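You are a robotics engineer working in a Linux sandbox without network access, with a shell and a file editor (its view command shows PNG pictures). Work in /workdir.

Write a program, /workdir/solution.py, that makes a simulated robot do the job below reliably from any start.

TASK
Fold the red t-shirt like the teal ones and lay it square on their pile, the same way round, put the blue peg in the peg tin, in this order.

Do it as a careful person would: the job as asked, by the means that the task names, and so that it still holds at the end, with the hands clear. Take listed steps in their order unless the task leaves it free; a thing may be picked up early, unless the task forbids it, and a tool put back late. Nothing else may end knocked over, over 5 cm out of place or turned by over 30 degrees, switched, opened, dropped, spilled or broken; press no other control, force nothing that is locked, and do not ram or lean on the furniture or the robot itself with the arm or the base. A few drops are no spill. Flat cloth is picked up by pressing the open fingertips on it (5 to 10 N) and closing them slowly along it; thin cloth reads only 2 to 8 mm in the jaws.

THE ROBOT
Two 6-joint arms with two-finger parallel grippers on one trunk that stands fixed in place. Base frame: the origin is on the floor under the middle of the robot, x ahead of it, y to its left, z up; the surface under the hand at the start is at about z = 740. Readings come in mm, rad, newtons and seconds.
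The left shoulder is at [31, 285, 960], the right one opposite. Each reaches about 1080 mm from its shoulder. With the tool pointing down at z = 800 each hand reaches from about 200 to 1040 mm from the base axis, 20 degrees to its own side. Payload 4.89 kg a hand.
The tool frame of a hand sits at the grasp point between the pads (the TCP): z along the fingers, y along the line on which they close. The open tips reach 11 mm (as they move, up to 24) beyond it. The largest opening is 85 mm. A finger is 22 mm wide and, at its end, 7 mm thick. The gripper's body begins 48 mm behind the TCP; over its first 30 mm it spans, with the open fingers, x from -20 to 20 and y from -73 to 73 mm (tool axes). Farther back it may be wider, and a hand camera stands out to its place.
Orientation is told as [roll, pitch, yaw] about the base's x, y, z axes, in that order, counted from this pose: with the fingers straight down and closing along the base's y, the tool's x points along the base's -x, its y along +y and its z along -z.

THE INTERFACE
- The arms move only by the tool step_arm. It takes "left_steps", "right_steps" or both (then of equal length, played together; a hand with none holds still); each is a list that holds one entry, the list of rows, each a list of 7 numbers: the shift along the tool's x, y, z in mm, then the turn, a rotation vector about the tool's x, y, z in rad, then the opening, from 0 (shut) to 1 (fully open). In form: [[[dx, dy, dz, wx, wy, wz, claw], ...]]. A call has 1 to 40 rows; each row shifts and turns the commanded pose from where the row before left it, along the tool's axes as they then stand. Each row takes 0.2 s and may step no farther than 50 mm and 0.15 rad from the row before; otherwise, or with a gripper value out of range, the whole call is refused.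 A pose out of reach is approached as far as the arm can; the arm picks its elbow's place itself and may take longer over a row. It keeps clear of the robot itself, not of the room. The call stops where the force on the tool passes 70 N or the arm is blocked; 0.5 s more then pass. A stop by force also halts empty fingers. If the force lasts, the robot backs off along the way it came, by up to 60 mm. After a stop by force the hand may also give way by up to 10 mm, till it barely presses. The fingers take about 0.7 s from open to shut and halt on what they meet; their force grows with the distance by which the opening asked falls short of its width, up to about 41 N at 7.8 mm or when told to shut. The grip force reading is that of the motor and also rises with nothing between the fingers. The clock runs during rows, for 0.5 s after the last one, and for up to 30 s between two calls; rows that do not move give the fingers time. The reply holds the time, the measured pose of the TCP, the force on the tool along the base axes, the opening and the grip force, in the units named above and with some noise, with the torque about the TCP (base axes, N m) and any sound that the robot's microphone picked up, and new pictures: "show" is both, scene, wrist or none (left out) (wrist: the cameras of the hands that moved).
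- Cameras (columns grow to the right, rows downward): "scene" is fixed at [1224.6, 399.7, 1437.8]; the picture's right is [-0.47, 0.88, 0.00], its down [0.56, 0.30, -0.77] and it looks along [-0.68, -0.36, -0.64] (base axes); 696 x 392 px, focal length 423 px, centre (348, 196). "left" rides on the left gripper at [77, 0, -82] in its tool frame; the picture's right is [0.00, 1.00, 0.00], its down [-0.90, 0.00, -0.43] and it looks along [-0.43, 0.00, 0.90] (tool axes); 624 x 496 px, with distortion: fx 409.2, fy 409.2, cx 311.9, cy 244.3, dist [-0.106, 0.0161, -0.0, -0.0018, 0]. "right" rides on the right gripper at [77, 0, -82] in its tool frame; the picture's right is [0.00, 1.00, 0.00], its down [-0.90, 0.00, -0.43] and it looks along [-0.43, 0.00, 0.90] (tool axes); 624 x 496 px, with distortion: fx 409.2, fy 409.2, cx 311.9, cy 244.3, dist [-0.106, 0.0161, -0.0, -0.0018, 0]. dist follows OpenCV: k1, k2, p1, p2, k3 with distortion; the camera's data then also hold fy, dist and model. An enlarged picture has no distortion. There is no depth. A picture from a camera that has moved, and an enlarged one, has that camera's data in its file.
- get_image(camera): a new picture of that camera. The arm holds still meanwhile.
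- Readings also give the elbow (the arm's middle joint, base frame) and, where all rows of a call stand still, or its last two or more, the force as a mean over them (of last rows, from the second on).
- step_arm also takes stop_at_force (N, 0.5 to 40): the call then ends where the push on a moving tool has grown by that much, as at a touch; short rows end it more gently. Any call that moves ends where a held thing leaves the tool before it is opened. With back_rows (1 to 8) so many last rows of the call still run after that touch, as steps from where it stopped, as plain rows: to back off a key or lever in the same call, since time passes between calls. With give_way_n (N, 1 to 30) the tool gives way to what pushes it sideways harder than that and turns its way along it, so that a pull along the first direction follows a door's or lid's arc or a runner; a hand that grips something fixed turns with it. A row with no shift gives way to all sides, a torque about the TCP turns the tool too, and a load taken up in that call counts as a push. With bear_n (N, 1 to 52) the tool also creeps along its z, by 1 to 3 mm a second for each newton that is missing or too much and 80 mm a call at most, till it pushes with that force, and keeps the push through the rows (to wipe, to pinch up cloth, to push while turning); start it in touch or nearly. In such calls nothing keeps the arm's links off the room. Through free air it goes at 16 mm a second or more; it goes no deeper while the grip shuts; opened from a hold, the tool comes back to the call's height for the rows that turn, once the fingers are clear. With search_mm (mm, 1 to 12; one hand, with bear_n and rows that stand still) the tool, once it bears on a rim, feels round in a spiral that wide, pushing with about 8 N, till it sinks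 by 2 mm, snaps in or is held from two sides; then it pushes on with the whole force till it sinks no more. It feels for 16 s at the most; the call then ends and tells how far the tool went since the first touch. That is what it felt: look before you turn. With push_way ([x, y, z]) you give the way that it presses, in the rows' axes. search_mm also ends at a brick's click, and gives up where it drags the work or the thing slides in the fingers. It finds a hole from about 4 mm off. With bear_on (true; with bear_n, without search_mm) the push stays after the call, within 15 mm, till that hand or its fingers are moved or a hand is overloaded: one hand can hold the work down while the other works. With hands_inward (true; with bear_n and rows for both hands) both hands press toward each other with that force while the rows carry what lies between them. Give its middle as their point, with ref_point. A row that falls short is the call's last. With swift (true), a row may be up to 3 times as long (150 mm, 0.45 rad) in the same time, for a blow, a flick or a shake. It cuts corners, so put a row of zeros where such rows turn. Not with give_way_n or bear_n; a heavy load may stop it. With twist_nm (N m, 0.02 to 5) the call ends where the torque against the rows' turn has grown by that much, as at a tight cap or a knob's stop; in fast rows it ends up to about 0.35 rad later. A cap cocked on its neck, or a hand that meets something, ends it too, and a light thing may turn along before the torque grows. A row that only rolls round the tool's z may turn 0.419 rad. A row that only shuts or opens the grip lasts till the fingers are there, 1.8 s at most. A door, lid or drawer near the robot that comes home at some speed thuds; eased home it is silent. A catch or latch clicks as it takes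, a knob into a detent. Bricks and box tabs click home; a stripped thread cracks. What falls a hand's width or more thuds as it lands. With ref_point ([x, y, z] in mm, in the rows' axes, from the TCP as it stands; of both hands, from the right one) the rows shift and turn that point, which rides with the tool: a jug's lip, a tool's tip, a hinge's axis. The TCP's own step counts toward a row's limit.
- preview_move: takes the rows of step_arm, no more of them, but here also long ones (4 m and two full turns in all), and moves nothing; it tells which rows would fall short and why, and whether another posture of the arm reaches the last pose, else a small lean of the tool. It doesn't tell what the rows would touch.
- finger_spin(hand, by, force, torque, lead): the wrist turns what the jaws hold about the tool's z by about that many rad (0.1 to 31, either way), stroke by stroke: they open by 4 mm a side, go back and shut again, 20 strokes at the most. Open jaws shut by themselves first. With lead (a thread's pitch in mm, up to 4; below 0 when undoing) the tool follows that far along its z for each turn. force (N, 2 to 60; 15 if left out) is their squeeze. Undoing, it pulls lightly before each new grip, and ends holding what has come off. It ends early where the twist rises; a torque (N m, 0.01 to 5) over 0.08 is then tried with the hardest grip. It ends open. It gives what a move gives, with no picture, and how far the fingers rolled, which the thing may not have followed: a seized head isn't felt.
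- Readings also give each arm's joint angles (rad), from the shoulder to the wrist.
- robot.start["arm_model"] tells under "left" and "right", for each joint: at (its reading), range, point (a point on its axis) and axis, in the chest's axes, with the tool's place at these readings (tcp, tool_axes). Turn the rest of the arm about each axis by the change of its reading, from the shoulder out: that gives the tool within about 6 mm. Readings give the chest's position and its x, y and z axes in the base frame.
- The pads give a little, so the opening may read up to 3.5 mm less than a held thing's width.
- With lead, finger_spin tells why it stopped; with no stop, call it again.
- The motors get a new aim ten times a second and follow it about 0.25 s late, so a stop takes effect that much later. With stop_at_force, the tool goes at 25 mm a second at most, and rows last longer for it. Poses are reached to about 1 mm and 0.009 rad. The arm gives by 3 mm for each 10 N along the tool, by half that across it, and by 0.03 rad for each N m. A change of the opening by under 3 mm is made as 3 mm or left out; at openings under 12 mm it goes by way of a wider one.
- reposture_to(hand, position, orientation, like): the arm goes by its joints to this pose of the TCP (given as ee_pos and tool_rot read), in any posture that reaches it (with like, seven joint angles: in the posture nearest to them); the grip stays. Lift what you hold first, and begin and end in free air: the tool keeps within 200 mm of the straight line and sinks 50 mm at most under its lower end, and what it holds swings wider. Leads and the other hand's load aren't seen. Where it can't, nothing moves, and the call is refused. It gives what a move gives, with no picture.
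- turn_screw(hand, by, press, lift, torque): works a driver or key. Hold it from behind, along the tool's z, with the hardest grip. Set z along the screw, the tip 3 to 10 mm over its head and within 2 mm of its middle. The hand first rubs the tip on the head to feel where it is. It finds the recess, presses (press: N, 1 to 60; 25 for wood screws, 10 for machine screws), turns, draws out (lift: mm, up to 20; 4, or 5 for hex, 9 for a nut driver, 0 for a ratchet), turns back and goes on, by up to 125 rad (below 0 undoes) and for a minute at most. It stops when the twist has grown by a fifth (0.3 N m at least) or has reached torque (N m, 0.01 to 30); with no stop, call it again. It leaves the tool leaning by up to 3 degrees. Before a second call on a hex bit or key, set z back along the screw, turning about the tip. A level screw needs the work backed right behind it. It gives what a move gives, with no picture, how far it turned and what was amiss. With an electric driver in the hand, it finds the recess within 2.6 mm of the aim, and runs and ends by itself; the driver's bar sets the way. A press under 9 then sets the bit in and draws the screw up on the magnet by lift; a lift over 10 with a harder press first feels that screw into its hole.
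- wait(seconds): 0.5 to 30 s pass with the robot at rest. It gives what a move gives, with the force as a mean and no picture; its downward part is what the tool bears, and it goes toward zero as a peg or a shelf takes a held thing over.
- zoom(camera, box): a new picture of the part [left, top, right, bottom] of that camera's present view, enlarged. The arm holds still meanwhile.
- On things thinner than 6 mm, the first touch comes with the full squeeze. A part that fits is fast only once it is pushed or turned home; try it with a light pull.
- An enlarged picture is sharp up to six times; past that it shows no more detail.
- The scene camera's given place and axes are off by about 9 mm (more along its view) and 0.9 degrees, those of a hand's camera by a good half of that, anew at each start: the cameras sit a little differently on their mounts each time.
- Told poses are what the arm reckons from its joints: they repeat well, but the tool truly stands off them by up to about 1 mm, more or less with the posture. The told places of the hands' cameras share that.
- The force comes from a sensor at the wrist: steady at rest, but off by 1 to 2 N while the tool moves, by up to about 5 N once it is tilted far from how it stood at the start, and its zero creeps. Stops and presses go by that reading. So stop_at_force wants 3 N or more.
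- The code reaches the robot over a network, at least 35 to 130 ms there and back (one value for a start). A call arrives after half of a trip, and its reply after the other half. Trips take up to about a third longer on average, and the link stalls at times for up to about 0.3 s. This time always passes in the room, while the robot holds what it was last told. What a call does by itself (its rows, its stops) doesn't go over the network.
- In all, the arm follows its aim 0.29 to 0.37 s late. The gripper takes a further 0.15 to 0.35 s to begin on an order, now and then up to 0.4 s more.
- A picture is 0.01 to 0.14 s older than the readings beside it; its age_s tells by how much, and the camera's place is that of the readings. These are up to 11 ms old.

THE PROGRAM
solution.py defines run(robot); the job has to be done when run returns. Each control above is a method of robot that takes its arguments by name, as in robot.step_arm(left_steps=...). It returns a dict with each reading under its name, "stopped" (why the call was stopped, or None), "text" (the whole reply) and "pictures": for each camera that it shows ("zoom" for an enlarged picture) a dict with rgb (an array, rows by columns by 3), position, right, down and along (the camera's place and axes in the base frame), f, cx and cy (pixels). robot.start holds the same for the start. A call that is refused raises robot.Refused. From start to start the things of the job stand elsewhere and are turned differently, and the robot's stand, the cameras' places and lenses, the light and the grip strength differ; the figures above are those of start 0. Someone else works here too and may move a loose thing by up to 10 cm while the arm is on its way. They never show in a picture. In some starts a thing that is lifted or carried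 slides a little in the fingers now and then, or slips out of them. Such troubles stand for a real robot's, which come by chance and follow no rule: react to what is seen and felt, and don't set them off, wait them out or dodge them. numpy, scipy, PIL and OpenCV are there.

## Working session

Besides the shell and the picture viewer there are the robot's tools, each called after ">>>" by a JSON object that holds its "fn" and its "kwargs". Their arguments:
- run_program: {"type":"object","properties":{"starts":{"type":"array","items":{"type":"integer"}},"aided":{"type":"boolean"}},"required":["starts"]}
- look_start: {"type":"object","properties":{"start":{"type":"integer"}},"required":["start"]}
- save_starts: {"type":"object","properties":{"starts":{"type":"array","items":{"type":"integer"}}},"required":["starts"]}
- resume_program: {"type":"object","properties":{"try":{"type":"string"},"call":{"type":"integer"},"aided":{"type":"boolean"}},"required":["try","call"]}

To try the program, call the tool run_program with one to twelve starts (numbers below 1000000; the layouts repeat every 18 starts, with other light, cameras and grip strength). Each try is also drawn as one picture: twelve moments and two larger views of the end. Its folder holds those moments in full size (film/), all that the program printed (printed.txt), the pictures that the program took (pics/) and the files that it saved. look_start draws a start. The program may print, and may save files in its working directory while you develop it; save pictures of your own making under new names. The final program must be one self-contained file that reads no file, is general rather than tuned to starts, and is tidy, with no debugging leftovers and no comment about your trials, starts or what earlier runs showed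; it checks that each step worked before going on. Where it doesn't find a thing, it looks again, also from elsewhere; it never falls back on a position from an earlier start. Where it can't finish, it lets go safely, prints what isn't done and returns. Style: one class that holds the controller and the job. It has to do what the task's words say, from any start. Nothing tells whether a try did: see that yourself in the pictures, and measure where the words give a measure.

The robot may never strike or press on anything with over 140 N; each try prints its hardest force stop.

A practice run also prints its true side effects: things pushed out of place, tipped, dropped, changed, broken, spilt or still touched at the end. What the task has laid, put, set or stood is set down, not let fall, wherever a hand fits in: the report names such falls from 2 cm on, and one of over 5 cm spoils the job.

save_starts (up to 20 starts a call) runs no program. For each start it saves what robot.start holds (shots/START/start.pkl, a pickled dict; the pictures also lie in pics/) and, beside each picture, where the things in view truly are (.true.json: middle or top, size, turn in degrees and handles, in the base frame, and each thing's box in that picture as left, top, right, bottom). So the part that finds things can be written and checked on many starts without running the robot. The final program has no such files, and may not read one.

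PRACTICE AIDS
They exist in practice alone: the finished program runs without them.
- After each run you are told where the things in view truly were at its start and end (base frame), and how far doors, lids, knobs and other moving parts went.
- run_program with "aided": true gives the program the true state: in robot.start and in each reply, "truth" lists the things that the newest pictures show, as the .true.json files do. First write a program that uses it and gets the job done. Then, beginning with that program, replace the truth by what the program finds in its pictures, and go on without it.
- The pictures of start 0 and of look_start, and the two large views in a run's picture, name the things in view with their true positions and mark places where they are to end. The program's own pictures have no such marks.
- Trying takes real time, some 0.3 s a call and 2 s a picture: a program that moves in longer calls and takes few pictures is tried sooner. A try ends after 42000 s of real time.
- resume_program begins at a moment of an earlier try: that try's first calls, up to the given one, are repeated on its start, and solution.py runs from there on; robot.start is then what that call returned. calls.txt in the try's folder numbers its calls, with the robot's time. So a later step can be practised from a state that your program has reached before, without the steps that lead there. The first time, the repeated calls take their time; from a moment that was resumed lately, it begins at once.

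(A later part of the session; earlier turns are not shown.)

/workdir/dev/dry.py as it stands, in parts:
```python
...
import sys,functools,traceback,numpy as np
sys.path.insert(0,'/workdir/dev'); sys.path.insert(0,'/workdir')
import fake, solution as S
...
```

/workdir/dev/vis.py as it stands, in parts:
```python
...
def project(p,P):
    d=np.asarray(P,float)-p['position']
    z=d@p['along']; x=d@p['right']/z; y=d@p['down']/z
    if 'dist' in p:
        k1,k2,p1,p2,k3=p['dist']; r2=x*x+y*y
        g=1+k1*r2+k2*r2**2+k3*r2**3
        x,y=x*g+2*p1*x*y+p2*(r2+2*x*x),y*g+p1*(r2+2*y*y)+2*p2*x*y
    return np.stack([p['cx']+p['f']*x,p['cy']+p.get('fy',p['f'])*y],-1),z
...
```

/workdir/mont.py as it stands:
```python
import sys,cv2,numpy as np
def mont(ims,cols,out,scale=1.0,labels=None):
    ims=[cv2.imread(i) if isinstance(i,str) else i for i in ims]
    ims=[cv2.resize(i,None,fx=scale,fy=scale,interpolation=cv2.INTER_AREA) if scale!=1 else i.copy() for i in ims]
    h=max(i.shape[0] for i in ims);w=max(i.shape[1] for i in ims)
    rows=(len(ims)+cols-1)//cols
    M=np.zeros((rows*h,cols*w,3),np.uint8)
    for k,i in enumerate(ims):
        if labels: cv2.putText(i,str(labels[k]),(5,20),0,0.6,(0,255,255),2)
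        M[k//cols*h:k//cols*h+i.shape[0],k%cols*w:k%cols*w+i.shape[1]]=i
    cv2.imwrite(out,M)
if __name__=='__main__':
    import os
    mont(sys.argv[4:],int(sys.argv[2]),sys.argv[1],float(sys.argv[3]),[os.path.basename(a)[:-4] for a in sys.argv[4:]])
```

>>> {"fn": "run_program", "kwargs": {"starts": [181,182,183,186,191,196,197,180,184,185,187,188]}}

```text
start 181: the program ran to its end; ended at 233 s after 137 calls; force stops 0; side effects: none; picture: runs/016_start181/film.png
truly, at the start (base frame, mm): red t-shirt middle [843.0, 63.0, 778.0], its own corners (two of the hem, then the upper outer ends) [[847.0, -10.0, 741.0], [830.0, 62.0, 741.0], [936.0, 119.0, 741.0], [761.0, 11.0, 741.0]], the middle of its top edge [850.0, 142.0, 747.0], 19% lying open; blue peg middle [524.0, -719.0, 748.0], turned -11.0 degrees; linen tin top [646.0, -687.0, 754.0], turned 40.0 degrees; folded teal t-shirt middle [633.0, -461.0, 781.0], turned -92.0 degrees; folded teal t-shirt middle [631.0, -472.0, 760.0], turned -95.0 degrees; linen board middle [627.0, -531.0, 745.0], turned -94.0 degrees; peg tin middle [646.0, -687.0, 764.0], turned 40.0 degrees
truly, at the end (base frame, mm): red t-shirt middle [620.0, -460.0, 805.0], its own corners (two of the hem, then the upper outer ends) [[712.0, -451.0, 802.0], [727.0, -507.0, 802.0], [651.0, -436.0, 807.0], [645.0, -503.0, 814.0]], the middle of its top edge [727.0, -467.0, 797.0], 27% lying open; blue peg middle [644.0, -688.0, 762.0], turned 41.0 degrees; linen tin top [646.0, -687.0, 754.0], turned 40.0 degrees; peg tin middle [646.0, -687.0, 764.0], turned 40.0 degrees; linen board middle [627.0, -531.0, 745.0], turned -94.0 degrees; folded teal t-shirt middle [632.0, -461.0, 781.0], turned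 -92.0 degrees; folded teal t-shirt middle [631.0, -472.0, 760.0], turned -95.0 degrees

start 182: the program ran to its end; ended at 208 s after 126 calls; force stops 0; side effects: none; picture: runs/016_start182/film.png
truly, at the start (base frame, mm): red t-shirt middle [810.0, 512.0, 778.0], its own corners (two of the hem, then the upper outer ends) [[809.0, 439.0, 741.0], [796.0, 512.0, 741.0], [904.0, 565.0, 741.0], [725.0, 464.0, 741.0]], the middle of its top edge [820.0, 592.0, 747.0], 18% lying open; blue peg middle [429.0, -199.0, 758.0], turned -175.0 degrees; linen tin top [543.0, -253.0, 754.0], turned -18.0 degrees; folded teal t-shirt middle [562.0, -36.0, 781.0], turned -95.0 degrees; linen board middle [554.0, -106.0, 745.0], turned -96.0 degrees; folded teal t-shirt middle [560.0, -49.0, 760.0], turned -97.0 degrees; peg tin middle [543.0, -253.0, 764.0], turned -18.0 degrees
truly, at the end (base frame, mm): red t-shirt middle [549.0, -32.0, 803.0], its own corners (two of the hem, then the upper outer ends) [[652.0, -4.0, 803.0], [653.0, -83.0, 807.0], [596.0, 1.0, 801.0], [564.0, -74.0, 805.0]], the middle of its top edge [658.0, -26.0, 804.0], 27% lying open; blue peg middle [544.0, -254.0, 762.0], turned 162.0 degrees; linen tin top [543.0, -253.0, 754.0], turned -18.0 degrees; peg tin middle [543.0, -253.0, 764.0], turned -18.0 degrees; linen board middle [554.0, -106.0, 745.0], turned -96.0 degrees; folded teal t-shirt middle [562.0, -36.0, 781.0], turned -95.0 degrees; folded teal t-shirt middle [560.0, -49.0, 760.0], turned -97.0 degrees

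start 183: the program ran to its end; ended at 214 s after 128 calls; force stops 0; side effects: none; picture: runs/016_start183/film.png
truly, at the start (base frame, mm): red t-shirt middle [844.0, 446.0, 778.0], its own corners (two of the hem, then the upper outer ends) [[822.0, 377.0, 741.0], [831.0, 450.0, 741.0], [950.0, 468.0, 741.0], [748.0, 426.0, 741.0]], the middle of its top edge [878.0, 519.0, 747.0], 19% lying open; blue peg middle [525.0, -219.0, 758.0], turned 145.0 degrees; linen tin top [667.0, -249.0, 754.0], turned -98.0 degrees; folded teal t-shirt middle [614.0, -49.0, 781.0], turned -96.0 degrees; folded teal t-shirt middle [612.0, -62.0, 760.0], turned -99.0 degrees; linen board middle [604.0, -118.0, 745.0], turned -98.0 degrees; peg tin middle [667.0, -249.0, 764.0], turned -98.0 degrees
truly, at the end (base frame, mm): red t-shirt middle [612.0, -48.0, 806.0], its own corners (two of the hem, then the upper outer ends) [[708.0, -26.0, 805.0], [703.0, -92.0, 801.0], [671.0, -10.0, 805.0], [646.0, -105.0, 808.0]], the middle of its top edge [720.0, -51.0, 794.0], 27% lying open; blue peg middle [668.0, -244.0, 762.0], turned 82.0 degrees; linen tin top [667.0, -249.0, 754.0], turned -98.0 degrees; peg tin middle [667.0, -249.0, 764.0], turned -98.0 degrees; linen board middle [604.0, -118.0, 745.0], turned -98.0 degrees; folded teal t-shirt middle [614.0, -49.0, 781.0], turned -96.0 degrees; folded teal t-shirt middle [612.0, -62.0, 760.0], turned -99.0 degrees

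start 186: the program ran to its end; ended at 206 s after 126 calls; force stops 0; side effects: none; picture: runs/016_start186/film.png
truly, at the start (base frame, mm): red t-shirt middle [651.0, 518.0, 778.0], its own corners (two of the hem, then the upper outer ends) [[669.0, 446.0, 741.0], [639.0, 514.0, 741.0], [731.0, 591.0, 741.0], [580.0, 450.0, 741.0]], the middle of its top edge [642.0, 597.0, 747.0], 18% lying open; blue peg middle [451.0, -310.0, 748.0], turned 177.0 degrees; linen tin top [543.0, -167.0, 754.0], turned -92.0 degrees; folded teal t-shirt middle [470.0, 27.0, 781.0], turned -90.0 degrees; folded teal t-shirt middle [468.0, 18.0, 760.0], turned -93.0 degrees; peg tin middle [543.0, -167.0, 764.0], turned -92.0 degrees; linen board middle [467.0, -43.0, 745.0], turned -92.0 degrees
truly, at the end (base frame, mm): red t-shirt middle [461.0, 25.0, 805.0], its own corners (two of the hem, then the upper outer ends) [[561.0, 39.0, 804.0], [559.0, -2.0, 802.0], [506.0, 72.0, 803.0], [487.0, -30.0, 807.0]], the middle of its top edge [571.0, 26.0, 795.0], 25% lying open; blue peg middle [544.0, -165.0, 762.0], turned 88.0 degrees; linen tin top [543.0, -167.0, 754.0], turned -92.0 degrees; peg tin middle [543.0, -167.0, 764.0], turned -92.0 degrees; linen board middle [467.0, -43.0, 745.0], turned -92.0 degrees; folded teal t-shirt middle [470.0, 27.0, 781.0], turned -90.0 degrees; folded teal t-shirt middle [468.0, 18.0, 760.0], turned -93.0 degrees

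start 191: the program ran to its end; ended at 210 s after 124 calls; force stops 0; side effects: none; picture: runs/016_start191/film.png
truly, at the start (base frame, mm): red t-shirt middle [906.0, 404.0, 778.0], its own corners (two of the hem, then the upper outer ends) [[908.0, 331.0, 741.0], [892.0, 404.0, 741.0], [998.0, 460.0, 741.0], [823.0, 353.0, 741.0]], the middle of its top edge [913.0, 484.0, 747.0], 19% lying open; blue peg middle [517.0, -337.0, 758.0], turned 76.0 degrees; linen tin top [622.0, -386.0, 752.0], turned 23.0 degrees; folded teal t-shirt middle [616.0, -116.0, 781.0], turned -97.0 degrees; folded teal t-shirt middle [614.0, -130.0, 760.0], turned -100.0 degrees; linen board middle [605.0, -185.0, 745.0], turned -99.0 degrees; peg tin middle [622.0, -387.0, 762.0], turned 23.0 degrees
truly, at the end (base frame, mm): red t-shirt middle [609.0, -111.0, 805.0], its own corners (two of the hem, then the upper outer ends) [[710.0, -91.0, 800.0], [706.0, -157.0, 800.0], [628.0, -62.0, 809.0], [631.0, -131.0, 811.0]], the middle of its top edge [715.0, -133.0, 796.0], 26% lying open; blue peg middle [623.0, -390.0, 759.0], turned 26.0 degrees; linen tin top [622.0, -386.0, 752.0], turned 23.0 degrees; peg tin middle [622.0, -388.0, 762.0], turned 23.0 degrees; linen board middle [605.0, -185.0, 745.0], turned -99.0 degrees; folded teal t-shirt middle [616.0, -116.0, 781.0], turned -97.0 degrees; folded teal t-shirt middle [614.0, -130.0, 760.0], turned -100.0 degrees

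start 196: the program ran to its end; ended at 205 s after 128 calls; force stops 0; side effects: none; picture: runs/016_start196/film.png
truly, at the start (base frame, mm): red t-shirt middle [873.0, 469.0, 778.0], its own corners (two of the hem, then the upper outer ends) [[887.0, 398.0, 741.0], [860.0, 467.0, 741.0], [956.0, 539.0, 741.0], [799.0, 406.0, 741.0]], the middle of its top edge [868.0, 549.0, 747.0], 19% lying open; blue peg middle [525.0, -181.0, 758.0], turned 150.0 degrees; linen tin top [704.0, -253.0, 754.0], turned 63.0 degrees; folded teal t-shirt middle [663.0, -13.0, 781.0], turned -94.0 degrees; folded teal t-shirt middle [661.0, -25.0, 760.0], turned -97.0 degrees; linen board middle [655.0, -82.0, 745.0], turned -95.0 degrees; peg tin middle [704.0, -253.0, 764.0], turned 63.0 degrees
truly, at the end (base frame, mm): red t-shirt middle [650.0, -10.0, 805.0], its own corners (two of the hem, then the upper outer ends) [[753.0, 11.0, 796.0], [758.0, -68.0, 803.0], [672.0, 30.0, 802.0], [699.0, -53.0, 814.0]], the middle of its top edge [755.0, -16.0, 799.0], 26% lying open; blue peg middle [708.0, -251.0, 762.0], turned 62.0 degrees; linen tin top [704.0, -253.0, 754.0], turned 63.0 degrees; peg tin middle [704.0, -253.0, 764.0], turned 63.0 degrees; linen board middle [655.0, -82.0, 745.0], turned -95.0 degrees; folded teal t-shirt middle [662.0, -13.0, 781.0], turned -94.0 degrees; folded teal t-shirt middle [660.0, -25.0, 760.0], turned -97.0 degrees

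start 197: the program ran to its end; ended at 212 s after 128 calls; force stops 0; side effects: none; picture: runs/016_start197/film.png
truly, at the start (base frame, mm): red t-shirt middle [876.0, 334.0, 778.0], its own corners (two of the hem, then the upper outer ends) [[902.0, 265.0, 741.0], [864.0, 329.0, 741.0], [946.0, 416.0, 741.0], [814.0, 258.0, 741.0]], the middle of its top edge [858.0, 411.0, 747.0], 19% lying open; blue peg middle [585.0, -441.0, 753.0], turned 56.0 degrees; linen tin top [692.0, -372.0, 754.0], turned -155.0 degrees; folded teal t-shirt middle [629.0, -165.0, 781.0], turned -91.0 degrees; folded teal t-shirt middle [627.0, -176.0, 760.0], turned -94.0 degrees; linen board middle [625.0, -235.0, 745.0], turned -93.0 degrees; peg tin middle [692.0, -372.0, 764.0], turned -155.0 degrees
truly, at the end (base frame, mm): red t-shirt middle [622.0, -167.0, 806.0], its own corners (two of the hem, then the upper outer ends) [[716.0, -117.0, 802.0], [712.0, -198.0, 804.0], [642.0, -147.0, 797.0], [656.0, -206.0, 816.0]], the middle of its top edge [734.0, -181.0, 793.0], 28% lying open; blue peg middle [692.0, -371.0, 762.0], turned 25.0 degrees; linen tin top [692.0, -372.0, 754.0], turned -155.0 degrees; peg tin middle [692.0, -372.0, 764.0], turned -155.0 degrees; linen board middle [625.0, -235.0, 745.0], turned -93.0 degrees; folded teal t-shirt middle [629.0, -165.0, 781.0], turned -91.0 degrees; folded teal t-shirt middle [627.0, -176.0, 760.0], turned -94.0 degrees

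start 180: the program ran to its end; ended at 207 s after 131 calls; force stops 0; side effects: none; picture: runs/016_start180/film.png
truly, at the start (base frame, mm): red t-shirt middle [842.0, 307.0, 778.0], its own corners (two of the hem, then the upper outer ends) [[819.0, 238.0, 741.0], [829.0, 311.0, 741.0], [948.0, 329.0, 741.0], [746.0, 287.0, 741.0]], the middle of its top edge [876.0, 380.0, 747.0], 19% lying open; blue peg middle [483.0, -414.0, 758.0], turned 110.0 degrees; linen tin top [618.0, -414.0, 754.0], turned 100.0 degrees; folded teal t-shirt middle [533.0, -210.0, 781.0], turned -83.0 degrees; folded teal t-shirt middle [535.0, -214.0, 760.0], turned -86.0 degrees; linen board middle [539.0, -280.0, 745.0], turned -84.0 degrees; peg tin middle [618.0, -414.0, 764.0], turned 100.0 degrees
truly, at the end (base frame, mm): red t-shirt middle [520.0, -209.0, 805.0], its own corners (two of the hem, then the upper outer ends) [[601.0, -171.0, 801.0], [635.0, -228.0, 802.0], [566.0, -162.0, 811.0], [552.0, -260.0, 806.0]], the middle of its top edge [624.0, -189.0, 794.0], 26% lying open; blue peg middle [618.0, -414.0, 762.0], turned 100.0 degrees; linen tin top [618.0, -414.0, 754.0], turned 100.0 degrees; peg tin middle [618.0, -414.0, 764.0], turned 100.0 degrees; linen board middle [539.0, -280.0, 745.0], turned -84.0 degrees; folded teal t-shirt middle [533.0, -210.0, 781.0], turned -83.0 degrees; folded teal t-shirt middle [535.0, -214.0, 760.0], turned -86.0 degrees

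start 184: the program ran to its end; ended at 212 s after 126 calls; force stops 0; side effects: none; picture: runs/016_start184/film.png
truly, at the start (base frame, mm): red t-shirt middle [716.0, 388.0, 778.0], its own corners (two of the hem, then the upper outer ends) [[732.0, 316.0, 741.0], [703.0, 384.0, 741.0], [798.0, 459.0, 741.0], [644.0, 322.0, 741.0]], the middle of its top edge [710.0, 467.0, 747.0], 18% lying open; blue peg middle [452.0, -405.0, 748.0], turned -141.0 degrees; linen tin top [344.0, -330.0, 754.0], turned 32.0 degrees; folded teal t-shirt middle [452.0, -105.0, 781.0], turned -86.0 degrees; linen board middle [454.0, -175.0, 745.0], turned -88.0 degrees; folded teal t-shirt middle [454.0, -112.0, 760.0], turned -89.0 degrees; peg tin middle [344.0, -330.0, 764.0], turned 32.0 degrees
truly, at the end (base frame, mm): red t-shirt middle [445.0, -106.0, 805.0], its own corners (two of the hem, then the upper outer ends) [[530.0, -56.0, 799.0], [544.0, -129.0, 798.0], [485.0, -69.0, 805.0], [484.0, -145.0, 806.0]], the middle of its top edge [553.0, -94.0, 793.0], 28% lying open; blue peg middle [344.0, -329.0, 762.0], turned -148.0 degrees; linen tin top [344.0, -330.0, 754.0], turned 32.0 degrees; peg tin middle [344.0, -330.0, 764.0], turned 32.0 degrees; linen board middle [454.0, -175.0, 745.0], turned -88.0 degrees; folded teal t-shirt middle [452.0, -105.0, 781.0], turned -86.0 degrees; folded teal t-shirt middle [454.0, -112.0, 760.0], turned -89.0 degrees

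start 185: the program ran to its end; ended at 203 s after 128 calls; force stops 0; side effects: none; picture: runs/016_start185/film.png
truly, at the start (base frame, mm): red t-shirt middle [706.0, 485.0, 778.0], its own corners (two of the hem, then the upper outer ends) [[688.0, 414.0, 741.0], [693.0, 488.0, 741.0], [810.0, 513.0, 741.0], [612.0, 459.0, 741.0]], the middle of its top edge [735.0, 560.0, 747.0], 18% lying open; blue peg middle [427.0, -268.0, 758.0], turned 51.0 degrees; linen tin top [578.0, -292.0, 754.0], turned -8.0 degrees; folded teal t-shirt middle [522.0, -65.0, 781.0], turned -87.0 degrees; folded teal t-shirt middle [522.0, -72.0, 760.0], turned -90.0 degrees; linen board middle [522.0, -135.0, 745.0], turned -89.0 degrees; peg tin middle [578.0, -292.0, 764.0], turned -8.0 degrees
truly, at the end (base frame, mm): red t-shirt middle [514.0, -67.0, 806.0], its own corners (two of the hem, then the upper outer ends) [[607.0, -25.0, 805.0], [607.0, -93.0, 802.0], [535.0, -26.0, 801.0], [541.0, -109.0, 808.0]], the middle of its top edge [624.0, -70.0, 793.0], 27% lying open; blue peg middle [577.0, -292.0, 762.0], turned -8.0 degrees; linen tin top [578.0, -292.0, 754.0], turned -8.0 degrees; peg tin middle [578.0, -292.0, 764.0], turned -8.0 degrees; linen board middle [522.0, -135.0, 745.0], turned -89.0 degrees; folded teal t-shirt middle [522.0, -65.0, 781.0], turned -87.0 degrees; folded teal t-shirt middle [522.0, -72.0, 760.0], turned -90.0 degrees

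start 187: the program ran to its end; ended at 198 s after 126 calls; force stops 0; side effects: none; picture: runs/016_start187/film.png
truly, at the start (base frame, mm): red t-shirt middle [743.0, 320.0, 778.0], its own corners (two of the hem, then the upper outer ends) [[757.0, 248.0, 741.0], [730.0, 317.0, 741.0], [826.0, 389.0, 741.0], [669.0, 256.0, 741.0]], the middle of its top edge [738.0, 399.0, 747.0], 19% lying open; blue peg middle [372.0, -373.0, 758.0], turned -101.0 degrees; linen tin top [462.0, -441.0, 753.0], turned -103.0 degrees; folded teal t-shirt middle [428.0, -181.0, 781.0], turned -91.0 degrees; folded teal t-shirt middle [427.0, -191.0, 760.0], turned -93.0 degrees; linen board middle [425.0, -251.0, 745.0], turned -92.0 degrees; peg tin middle [462.0, -443.0, 763.0], turned -103.0 degrees
truly, at the end (base frame, mm): red t-shirt middle [415.0, -181.0, 804.0], its own corners (two of the hem, then the upper outer ends) [[517.0, -152.0, 804.0], [509.0, -208.0, 801.0], [450.0, -140.0, 801.0], [445.0, -231.0, 806.0]], the middle of its top edge [519.0, -187.0, 802.0], 26% lying open; blue peg middle [458.0, -446.0, 760.0], turned -107.0 degrees; linen tin top [462.0, -441.0, 753.0], turned -103.0 degrees; peg tin middle [462.0, -443.0, 763.0], turned -103.0 degrees; linen board middle [425.0, -251.0, 745.0], turned -92.0 degrees; folded teal t-shirt middle [428.0, -181.0, 781.0], turned -91.0 degrees; folded teal t-shirt middle [427.0, -191.0, 760.0], turned -93.0 degrees

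start 188: the program ran to its end; ended at 195 s after 128 calls; force stops 0; side effects: none; picture: runs/016_start188/film.png
truly, at the start (base frame, mm): red t-shirt middle [767.0, 304.0, 778.0], its own corners (two of the hem, then the upper outer ends) [[776.0, 231.0, 741.0], [754.0, 302.0, 741.0], [855.0, 368.0, 741.0], [689.0, 245.0, 741.0]], the middle of its top edge [768.0, 384.0, 747.0], 19% lying open; blue peg middle [411.0, -428.0, 757.0], turned 109.0 degrees; linen tin top [548.0, -386.0, 754.0], turned -25.0 degrees; folded teal t-shirt middle [464.0, -168.0, 781.0], turned -85.0 degrees; folded teal t-shirt middle [466.0, -174.0, 760.0], turned -87.0 degrees; linen board middle [468.0, -238.0, 745.0], turned -86.0 degrees; peg tin middle [548.0, -386.0, 764.0], turned -25.0 degrees
truly, at the end (base frame, mm): red t-shirt middle [444.0, -168.0, 805.0], its own corners (two of the hem, then the upper outer ends) [[530.0, -144.0, 801.0], [553.0, -205.0, 802.0], [469.0, -113.0, 804.0], [488.0, -208.0, 809.0]], the middle of its top edge [558.0, -167.0, 794.0], 26% lying open; blue peg middle [548.0, -385.0, 762.0], turned -26.0 degrees; linen tin top [548.0, -386.0, 754.0], turned -25.0 degrees; peg tin middle [548.0, -386.0, 764.0], turned -25.0 degrees; linen board middle [468.0, -238.0, 745.0], turned -86.0 degrees; folded teal t-shirt middle [464.0, -168.0, 781.0], turned -85.0 degrees; folded teal t-shirt middle [466.0, -174.0, 760.0], turned -87.0 degrees
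```

```bash
cd /workdir; for d in runs/016_*; do echo "$d: $(cat $d/printed.txt | tr '\n' '|')"; done; ls runs/016_start181 runs/016_start181/film; ls runs/016_start181/pics | tail -20; tail -32 runs/016_start181/calls.txt | cut -c1-170; cat dev/vis.py | head -60
```

```text
runs/016_start180: 
runs/016_start181: 
runs/016_start182: 
runs/016_start183: 
runs/016_start184: 
runs/016_start185: 
runs/016_start186: 
runs/016_start187: 
runs/016_start188: 
runs/016_start191: 
runs/016_start196: 
runs/016_start197: 
runs/016_start181:
calls.txt
film
film.png
pics
printed.txt
solution.py

runs/016_start181/film:
00_0s.png
01_17s.png
02_30s.png
03_53s.png
04_72s.png
05_89s.png
06_101s.png
07_122s.png
08_148s.png
09_175s.png
10_202s.png
11_233s.png
118_left.json
118_left.png
128_left.json
128_left.png
130_right.json
130_right.png
144_right.json
144_right.png
146_right.json
146_right.png
148_right.json
148_right.png
151_right.json
151_right.png
157_right.json
157_right.png
163_right.json
163_right.png
164_right.json
164_right.png
106 171.0 s get_image
107 173.8 s step_arm
108 175.0 s step_arm
109 177.3 s step_arm
110 180.2 s step_arm
111 189.4 s step_arm
112 197.7 s step_arm
113 201.9 s step_arm
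114 203.8 s step_arm
115 206.6 s step_arm
116 208.5 s step_arm
117 208.5 s get_image
118 210.7 s step_arm
119 210.7 s get_image
120 211.8 s step_arm
121 211.8 s get_image
122 213.3 s step_arm
123 213.3 s get_image
124 216.2 s step_arm
125 218.7 s step_arm
126 220.3 s step_arm
127 221.8 s step_arm
128 223.0 s step_arm
129 223.1 s get_image
130 224.6 s step_arm
131 226.5 s step_arm
132 228.8 s step_arm
133 230.4 s step_arm
134 230.5 s get_image
135 230.5 s get_image
136 232.3 s step_arm
137 233.1 s step_arm
import numpy as np,cv2
def project(p,P):
    d=np.asarray(P,float)-p['position']
    z=d@p['along']; x=d@p['right']/z; y=d@p['down']/z
    if 'dist' in p:
        k1,k2,p1,p2,k3=p['dist']; r2=x*x+y*y
        g=1+k1*r2+k2*r2**2+k3*r2**3
        x,y=x*g+2*p1*x*y+p2*(r2+2*x*x),y*g+p1*(r2+2*y*y)+2*p2*x*y
    return np.stack([p['cx']+p['f']*x,p['cy']+p.get('fy',p['f'])*y],-1),z
def ortho(p,z=740,x0=200,x1=1300,y0=-900,y1=800,s=2):
    X,Y=np.meshgrid(np.arange(x0,x1,s),np.arange(y0,y1,s),indexing='ij')
    uv,d=project(p,np.stack([X,Y,np.full(X.shape,z)],-1))
    uv[d<10]=-10
    return cv2.remap(p['rgb'][:,:,::-1].copy(),uv[...,0].astype('f4'),uv[...,1].astype('f4'),cv2.INTER_LINEAR)
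import pickle,sys
sys.path.insert(0,'/workdir')
from mont import mont
def ld(r,n): return pickle.load(open(f'/workdir/runs/{r}/{n}.pkl','rb'))
def raw(r,n):
    try: return ld(r,n)[0]['rgb'][:,:,::-1].copy()
    except FileNotFoundError: return np.zeros((100,100,3),np.uint8)
```

```bash
cd /workdir; cat runs/016_start181/pics/144_right.json; cat mont.py | head -30; cat > dev/fin.py <<'E'
"""Top views of the pile at the end of unaided runs, from the program's own pictures."""
import sys,glob,json,os,numpy as np,cv2
sys.path.insert(0,'/workdir/dev')
from vis import project
PILE={0:(533,-210,-83),1:(633,-461,-92),2:(562,-36,-95),3:(614,-49,-96),4:(452,-105,-86),5:(522,-65,-87),6:(470,27,-90),7:(428,-181,-91),8:(464,-168,-85),11:(616,-116,-97),16:(663,-13,-94),17:(629,-165,-91)}
for k in (9,10,12,13,14,15):
    t=json.load(open(glob.glob(f'/workdir/shots/{k}/**/*scene*.true.json',recursive=True)[0]))
    t=t if isinstance(t,list) else t.get('things',t)
    c=max((x for x in t if 'teal' in x['name']),key=lambda x:x['middle'][2]); PILE[k]=(*c['middle'][:2],[v for kk,v in c.items() if kk.startswith('turn')][0])
def load(f):
    j=json.load(open(f[:-4]+'.json')); j={k:(np.array(v) if isinstance(v,list) else v) for k,v in j.items()}; j['bgr']=cv2.imread(f); return j
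def top(p,pile,z,s=0.8,h=165):
    a=np.radians(pile[2]+90); U,V=np.meshgrid(np.arange(h,-h,-s),np.arange(h,-h,-s),indexing='ij')
    P=np.stack([pile[0]+U*np.cos(a)-V*np.sin(a),pile[1]+U*np.sin(a)+V*np.cos(a),np.full(U.shape,z)],-1)
    uv,d=project(p,P); uv[d<10]=-10
    return cv2.remap(p['bgr'],uv[...,0].astype('f4'),uv[...,1].astype('f4'),cv2.INTER_CUBIC)
def red(im):
    t=np.log(cv2.GaussianBlur(im.astype('f4'),(0,0),1)+4); return ((t[...,2]-t[...,1])>0.5)&((t[...,1]-t[...,0])<0.3)
def teal(im):
    t=np.log(cv2.GaussianBlur(im.astype('f4'),(0,0),1)+4); return ((t[...,2]-t[...,1])<-0.3)
if __name__=='__main__':
    tiles=[]
    for d in sorted(glob.glob(f'/workdir/runs/{sys.argv[1]}*')):
        k=int(d.split('start')[1].split('_')[0]); pile=PILE[k%18]; best=None
        for f in sorted(glob.glob(d+'/pics/*_right.png')+glob.glob(d+'/pics/*_left.png'))[::-1]:
            p=load(f)
            if np.linalg.norm(p['position'][:2]-pile[:2])>130: continue
            im=top(p,pile,812); m=red(im)
            if m[150:260,150:260].mean()>0.7 and (im.sum(2)>0)[40:-40,60:-60].mean()>0.995 and m.sum()*0.64>25000: best=f,im,m; break
        if best is None: print(k,'none'); continue
        f,im,m=best; s=0.8; h=165
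        c=max(cv2.findContours(cv2.morphologyEx(m.astype('u1'),cv2.MORPH_OPEN,np.ones((3,3))),cv2.RETR_EXTERNAL,cv2.CHAIN_APPROX_NONE)[0],key=cv2.contourArea).reshape(-1,2)
        u,v=h-c[:,1]*s,h-c[:,0]*s
        w=[np.ptp(v[abs(u-x)<3]) for x in np.arange(u.min()+20,u.max()-15,10)]
        txt=f'{k} u {u.min():.0f}..{u.max():.0f} v {v.min():.0f}..{v.max():.0f} {np.ptp(u):.0f}x{np.ptp(v):.0f}'
        print(txt,'median width %.0f'%np.median(w),os.path.basename(f))
        im=cv2.convertScaleAbs(im,alpha=1.25)
        cv2.rectangle(im,(int((h-94.5)/s),int((h-114.5)/s)),(int((h+94.5)/s),int((h+114.5)/s)),(0,255,255),1)
        cv2.putText(im,txt,(4,16),0,0.5,(255,255,255),1); tiles.append(im)
    while len(tiles)%4: tiles.append(tiles[0]*0)
    cv2.imwrite('/workdir/fin.png',np.vstack([np.hstack(tiles[i:i+4]) for i in range(0,len(tiles),4)]))
E
python dev/fin.py 016
```

```text
{"position": [627.3, -464.3, 1262.4], "right": [-0.9966, 0.0821, -0.0069], "down": [0.0784, 0.9717, 0.2233], "along": [0.025, 0.2219, -0.9748], "f": 409.2, "cx": 311.9, "cy": 244.3, "fy": 409.2, "dist": [-0.106, 0.0161, -0.0, -0.0018, 0], "model": "radial", "age_s": 0.039}import sys,cv2,numpy as np
def mont(ims,cols,out,scale=1.0,labels=None):
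    ims=[cv2.imread(i) if isinstance(i,str) else i for i in ims]
    ims=[cv2.resize(i,None,fx=scale,fy=scale,interpolation=cv2.INTER_AREA) if scale!=1 else i.copy() for i in ims]
    h=max(i.shape[0] for i in ims);w=max(i.shape[1] for i in ims)
    rows=(len(ims)+cols-1)//cols
    M=np.zeros((rows*h,cols*w,3),np.uint8)
    for k,i in enumerate(ims):
        if labels: cv2.putText(i,str(labels[k]),(5,20),0,0.6,(0,255,255),2)
        M[k//cols*h:k//cols*h+i.shape[0],k%cols*w:k%cols*w+i.shape[1]]=i
    cv2.imwrite(out,M)
if __name__=='__main__':
    import os
    mont(sys.argv[4:],int(sys.argv[2]),sys.argv[1],float(sys.argv[3]),[os.path.basename(a)[:-4] for a in sys.argv[4:]])Traceback (most recent call last):
  File "/workdir/dev/fin.py", line 9, in <module>
    c=max((x for x in t if 'teal' in x['name']),key=lambda x:x['middle'][2]); PILE[k]=(*c['middle'][:2],[v for kk,v in c.items() if kk.startswith('turn')][0])
  File "/workdir/dev/fin.py", line 9, in <lambda>
    c=max((x for x in t if 'teal' in x['name']),key=lambda x:x['middle'][2]); PILE[k]=(*c['middle'][:2],[v for kk,v in c.items() if kk.startswith('turn')][0])
                                                             ~^^^^^^^^^^
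KeyError: 'middle'
```

```bash
cd /workdir; f=$(find shots/9 -name '*scene*.true.json' | head -1); python -c "
import json;t=json.load(open('$f'));print(json.dumps(t)[:1500])"
```

```text
{"time_s": 0.0, "things": [{"name": "red t-shirt", "centre": [776.0, 338.0, 778.0], "corners": [[894.0, 364.0, 746.0], [710.0, 408.0, 746.0], [655.0, 307.0, 747.0], [778.0, 264.0, 749.0]], "top_z": 872.0, "own_corners": [[755.0, 268.0, 741.0], [763.0, 342.0, 741.0], [881.0, 362.0, 741.0], [681.0, 316.0, 741.0]], "lies_open": 0.19, "neck": [808.0, 412.0, 747.0], "box": [470, 228, 575, 315]}, {"name": "blue peg", "centre": [406.0, -308.0, 758.0], "size": [72.0, 18.0, 16.0], "yaw": 151.0, "tilt": 0, "foot_top_z": [750.0, 766.0], "box": [159, 225, 176, 259]}, {"name": "linen tin", "top": [571.0, -403.0, 754.0], "size": [94.0, 69.0], "yaw": 179.0}, {"name": "folded teal t-shirt", "centre": [522.0, -155.0, 781.0], "size": [189.0, 229.0, 21.0], "yaw": -92.0, "tilt": 0, "foot_top_z": [771.0, 792.0], "box": [198, 201, 306, 311]}, {"name": "folded teal t-shirt", "centre": [520.0, -166.0, 760.0], "size": [189.0, 229.0, 21.0], "yaw": -95.0, "tilt": 0, "foot_top_z": [748.0, 772.0], "box": [199, 237, 300, 313]}, {"name": "linen board", "centre": [517.0, -225.0, 745.0], "size": [360.0, 260.0, 10.0], "yaw": -93.0, "tilt": 0, "foot_top_z": [740.0, 750.0], "box": [123, 196, 323, 364]}, {"name": "peg tin", "centre": [571.0, -403.0, 764.0], "size": [100.0, 75.0, 28.0], "yaw": 179.0, "tilt": 0, "foot_top_z": [750.0, 778.0], "box": [112, 297, 163, 359]}]}
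```

```bash
cd /workdir; sed -i "s/key=lambda x:x\['middle'\]\[2\]); PILE\[k\]=.*/key=lambda x:x['centre'][2]); PILE[k]=(*c['centre'][:2],c['yaw'])/" dev/fin.py; python dev/fin.py 016
```

```text
180 u -115..107 v -77..105 222x182 median width 174 137_right.png
181 u -113..105 v -105..92 218x198 median width 190 144_right.png
182 u -109..108 v -97..99 217x197 median width 186 131_right.png
183 none
184 none
185 none
186 u -110..95 v -97..80 206x177 median width 161 131_right.png
187 u -114..99 v -105..86 214x191 median width 185 131_right.png
188 u -122..97 v -91..90 219x181 median width 172 133_right.png
191 none
196 u -112..103 v -85..105 214x190 median width 184 134_right.png
197 none
```

View /workdir/fin.png

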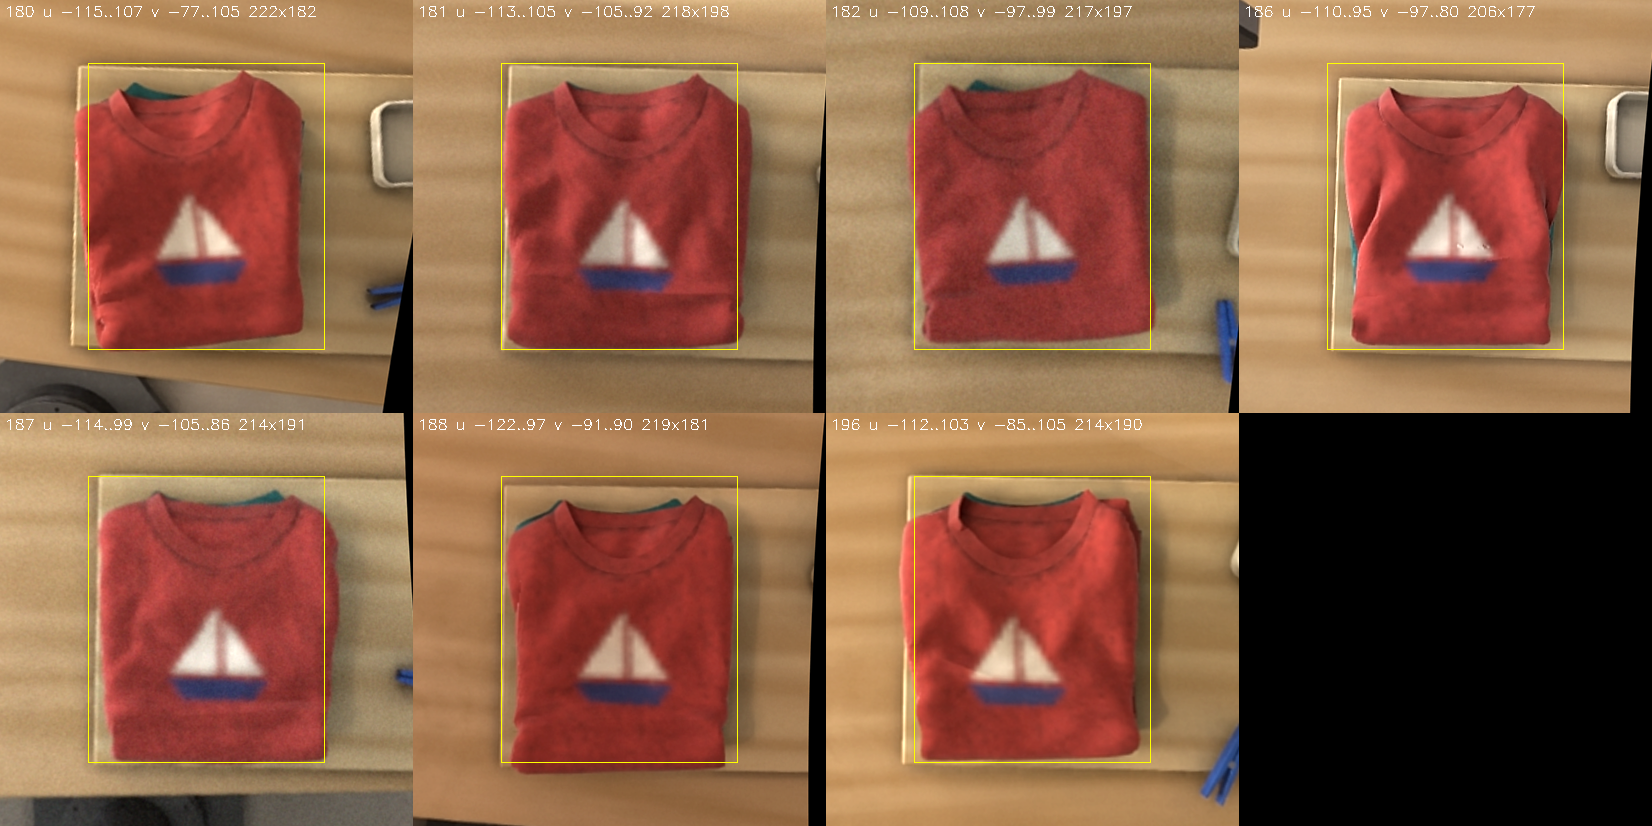

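```bash
cd /workdir; python - <<'E'
s=open('dev/fin.py').read()
i=s.index("if __name__")
s=s[:i]+'''def outline(m,s=0.8,h=165):
    c=max(cv2.findContours(cv2.morphologyEx(m.astype('u1'),cv2.MORPH_OPEN,np.ones((3,3))),cv2.RETR_EXTERNAL,cv2.CHAIN_APPROX_NONE)[0],key=cv2.contourArea).reshape(-1,2)
    return c,h-c[:,1]*s,h-c[:,0]*s
def pick(d,pile,fn,z):
    out=[]
    for f in sorted(glob.glob(d+'/pics/*_right.png')+glob.glob(d+'/pics/*_left.png')):
        p=load(f)
        if np.linalg.norm(p['position'][:2]-pile[:2])>70: continue
        im=top(p,pile,z); m=fn(im)
        if m.sum()*0.64>22000 and (im.sum(2)>0)[40:-40,60:-60].mean()>0.995: out.append((f,im,m))
    return out
if __name__=='__main__':
    tiles=[]
    for d in sorted(glob.glob(f'/workdir/runs/{sys.argv[1]}*')):
        k=int(d.split('start')[1].split('_')[0]); pile=PILE[k%18]
        R,T=pick(d,pile,red,803),pick(d,pile,teal,782)
        if not R or not T: print(k,'none',len(R),len(T)); continue
        f,im,m=R[-1]; c,u,v=outline(m); ct,ut,vt=outline(T[-1][2])
        w=[np.ptp(v[abs(u-x)<3]) for x in np.arange(u.min()+20,u.max()-15,10)]
        txt=f'{k} {np.ptp(u):.0f}x{np.ptp(v):.0f} teal {np.ptp(ut):.0f}x{np.ptp(vt):.0f}'
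        print(txt,f'edges: near {u.min()-ut.min():+.0f} far {u.max()-ut.max():+.0f} right {v.min()-vt.min():+.0f} left {v.max()-vt.max():+.0f}','median width %.0f'%np.median(w),len(R),os.path.basename(f))
        im=cv2.convertScaleAbs(im,alpha=1.15)
        cv2.polylines(im,[ct],True,(255,255,0),1)
        cv2.putText(im,txt,(4,16),0,0.5,(255,255,255),1); tiles.append(im)
    while len(tiles)%4: tiles.append(tiles[0]*0)
    cv2.imwrite('/workdir/fin.png',np.vstack([np.hstack(tiles[i:i+4]) for i in range(0,len(tiles),4)]))
'''
s=s.replace("return ((t[...,2]-t[...,1])>0.5)&((t[...,1]-t[...,0])<0.3)","rg,gb=t[...,2]-t[...,1],t[...,1]-t[...,0]; return (rg>0.45)&(gb<0.36)&(rg-gb>0.35)")
open('dev/fin.py','w').write(s)
E
python dev/fin.py 016
```

```text
180 none 1 0
181 222x201 teal 220x186 edges: near -1 far +1 right -9 left +6 median width 194 1 144_right.png
182 none 1 0
183 223x193 teal 221x186 edges: near +7 far +10 right -1 left +6 median width 182 1 135_right.png
184 219x195 teal 214x181 edges: near -1 far +4 right -6 left +9 median width 188 1 132_right.png
185 218x195 teal 216x182 edges: near +2 far +4 right -9 left +4 median width 189 1 133_right.png
186 210x180 teal 207x175 edges: near +2 far +4 right -7 left -2 median width 167 1 131_right.png
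187 218x194 teal 225x189 edges: near -2 far -8 right -3 left +2 median width 190 1 131_right.png
188 225x184 teal 217x182 edges: near -10 far -2 right -1 left +1 median width 174 1 133_right.png
191 218x187 teal 215x182 edges: near +3 far +6 right +2 left +8 median width 178 1 129_right.png
196 217x193 teal 218x184 edges: near -5 far -6 right +5 left +14 median width 186 1 134_right.png
197 222x198 teal 218x183 edges: near +3 far +7 right -10 left +4 median width 192 1 134_right.png
```

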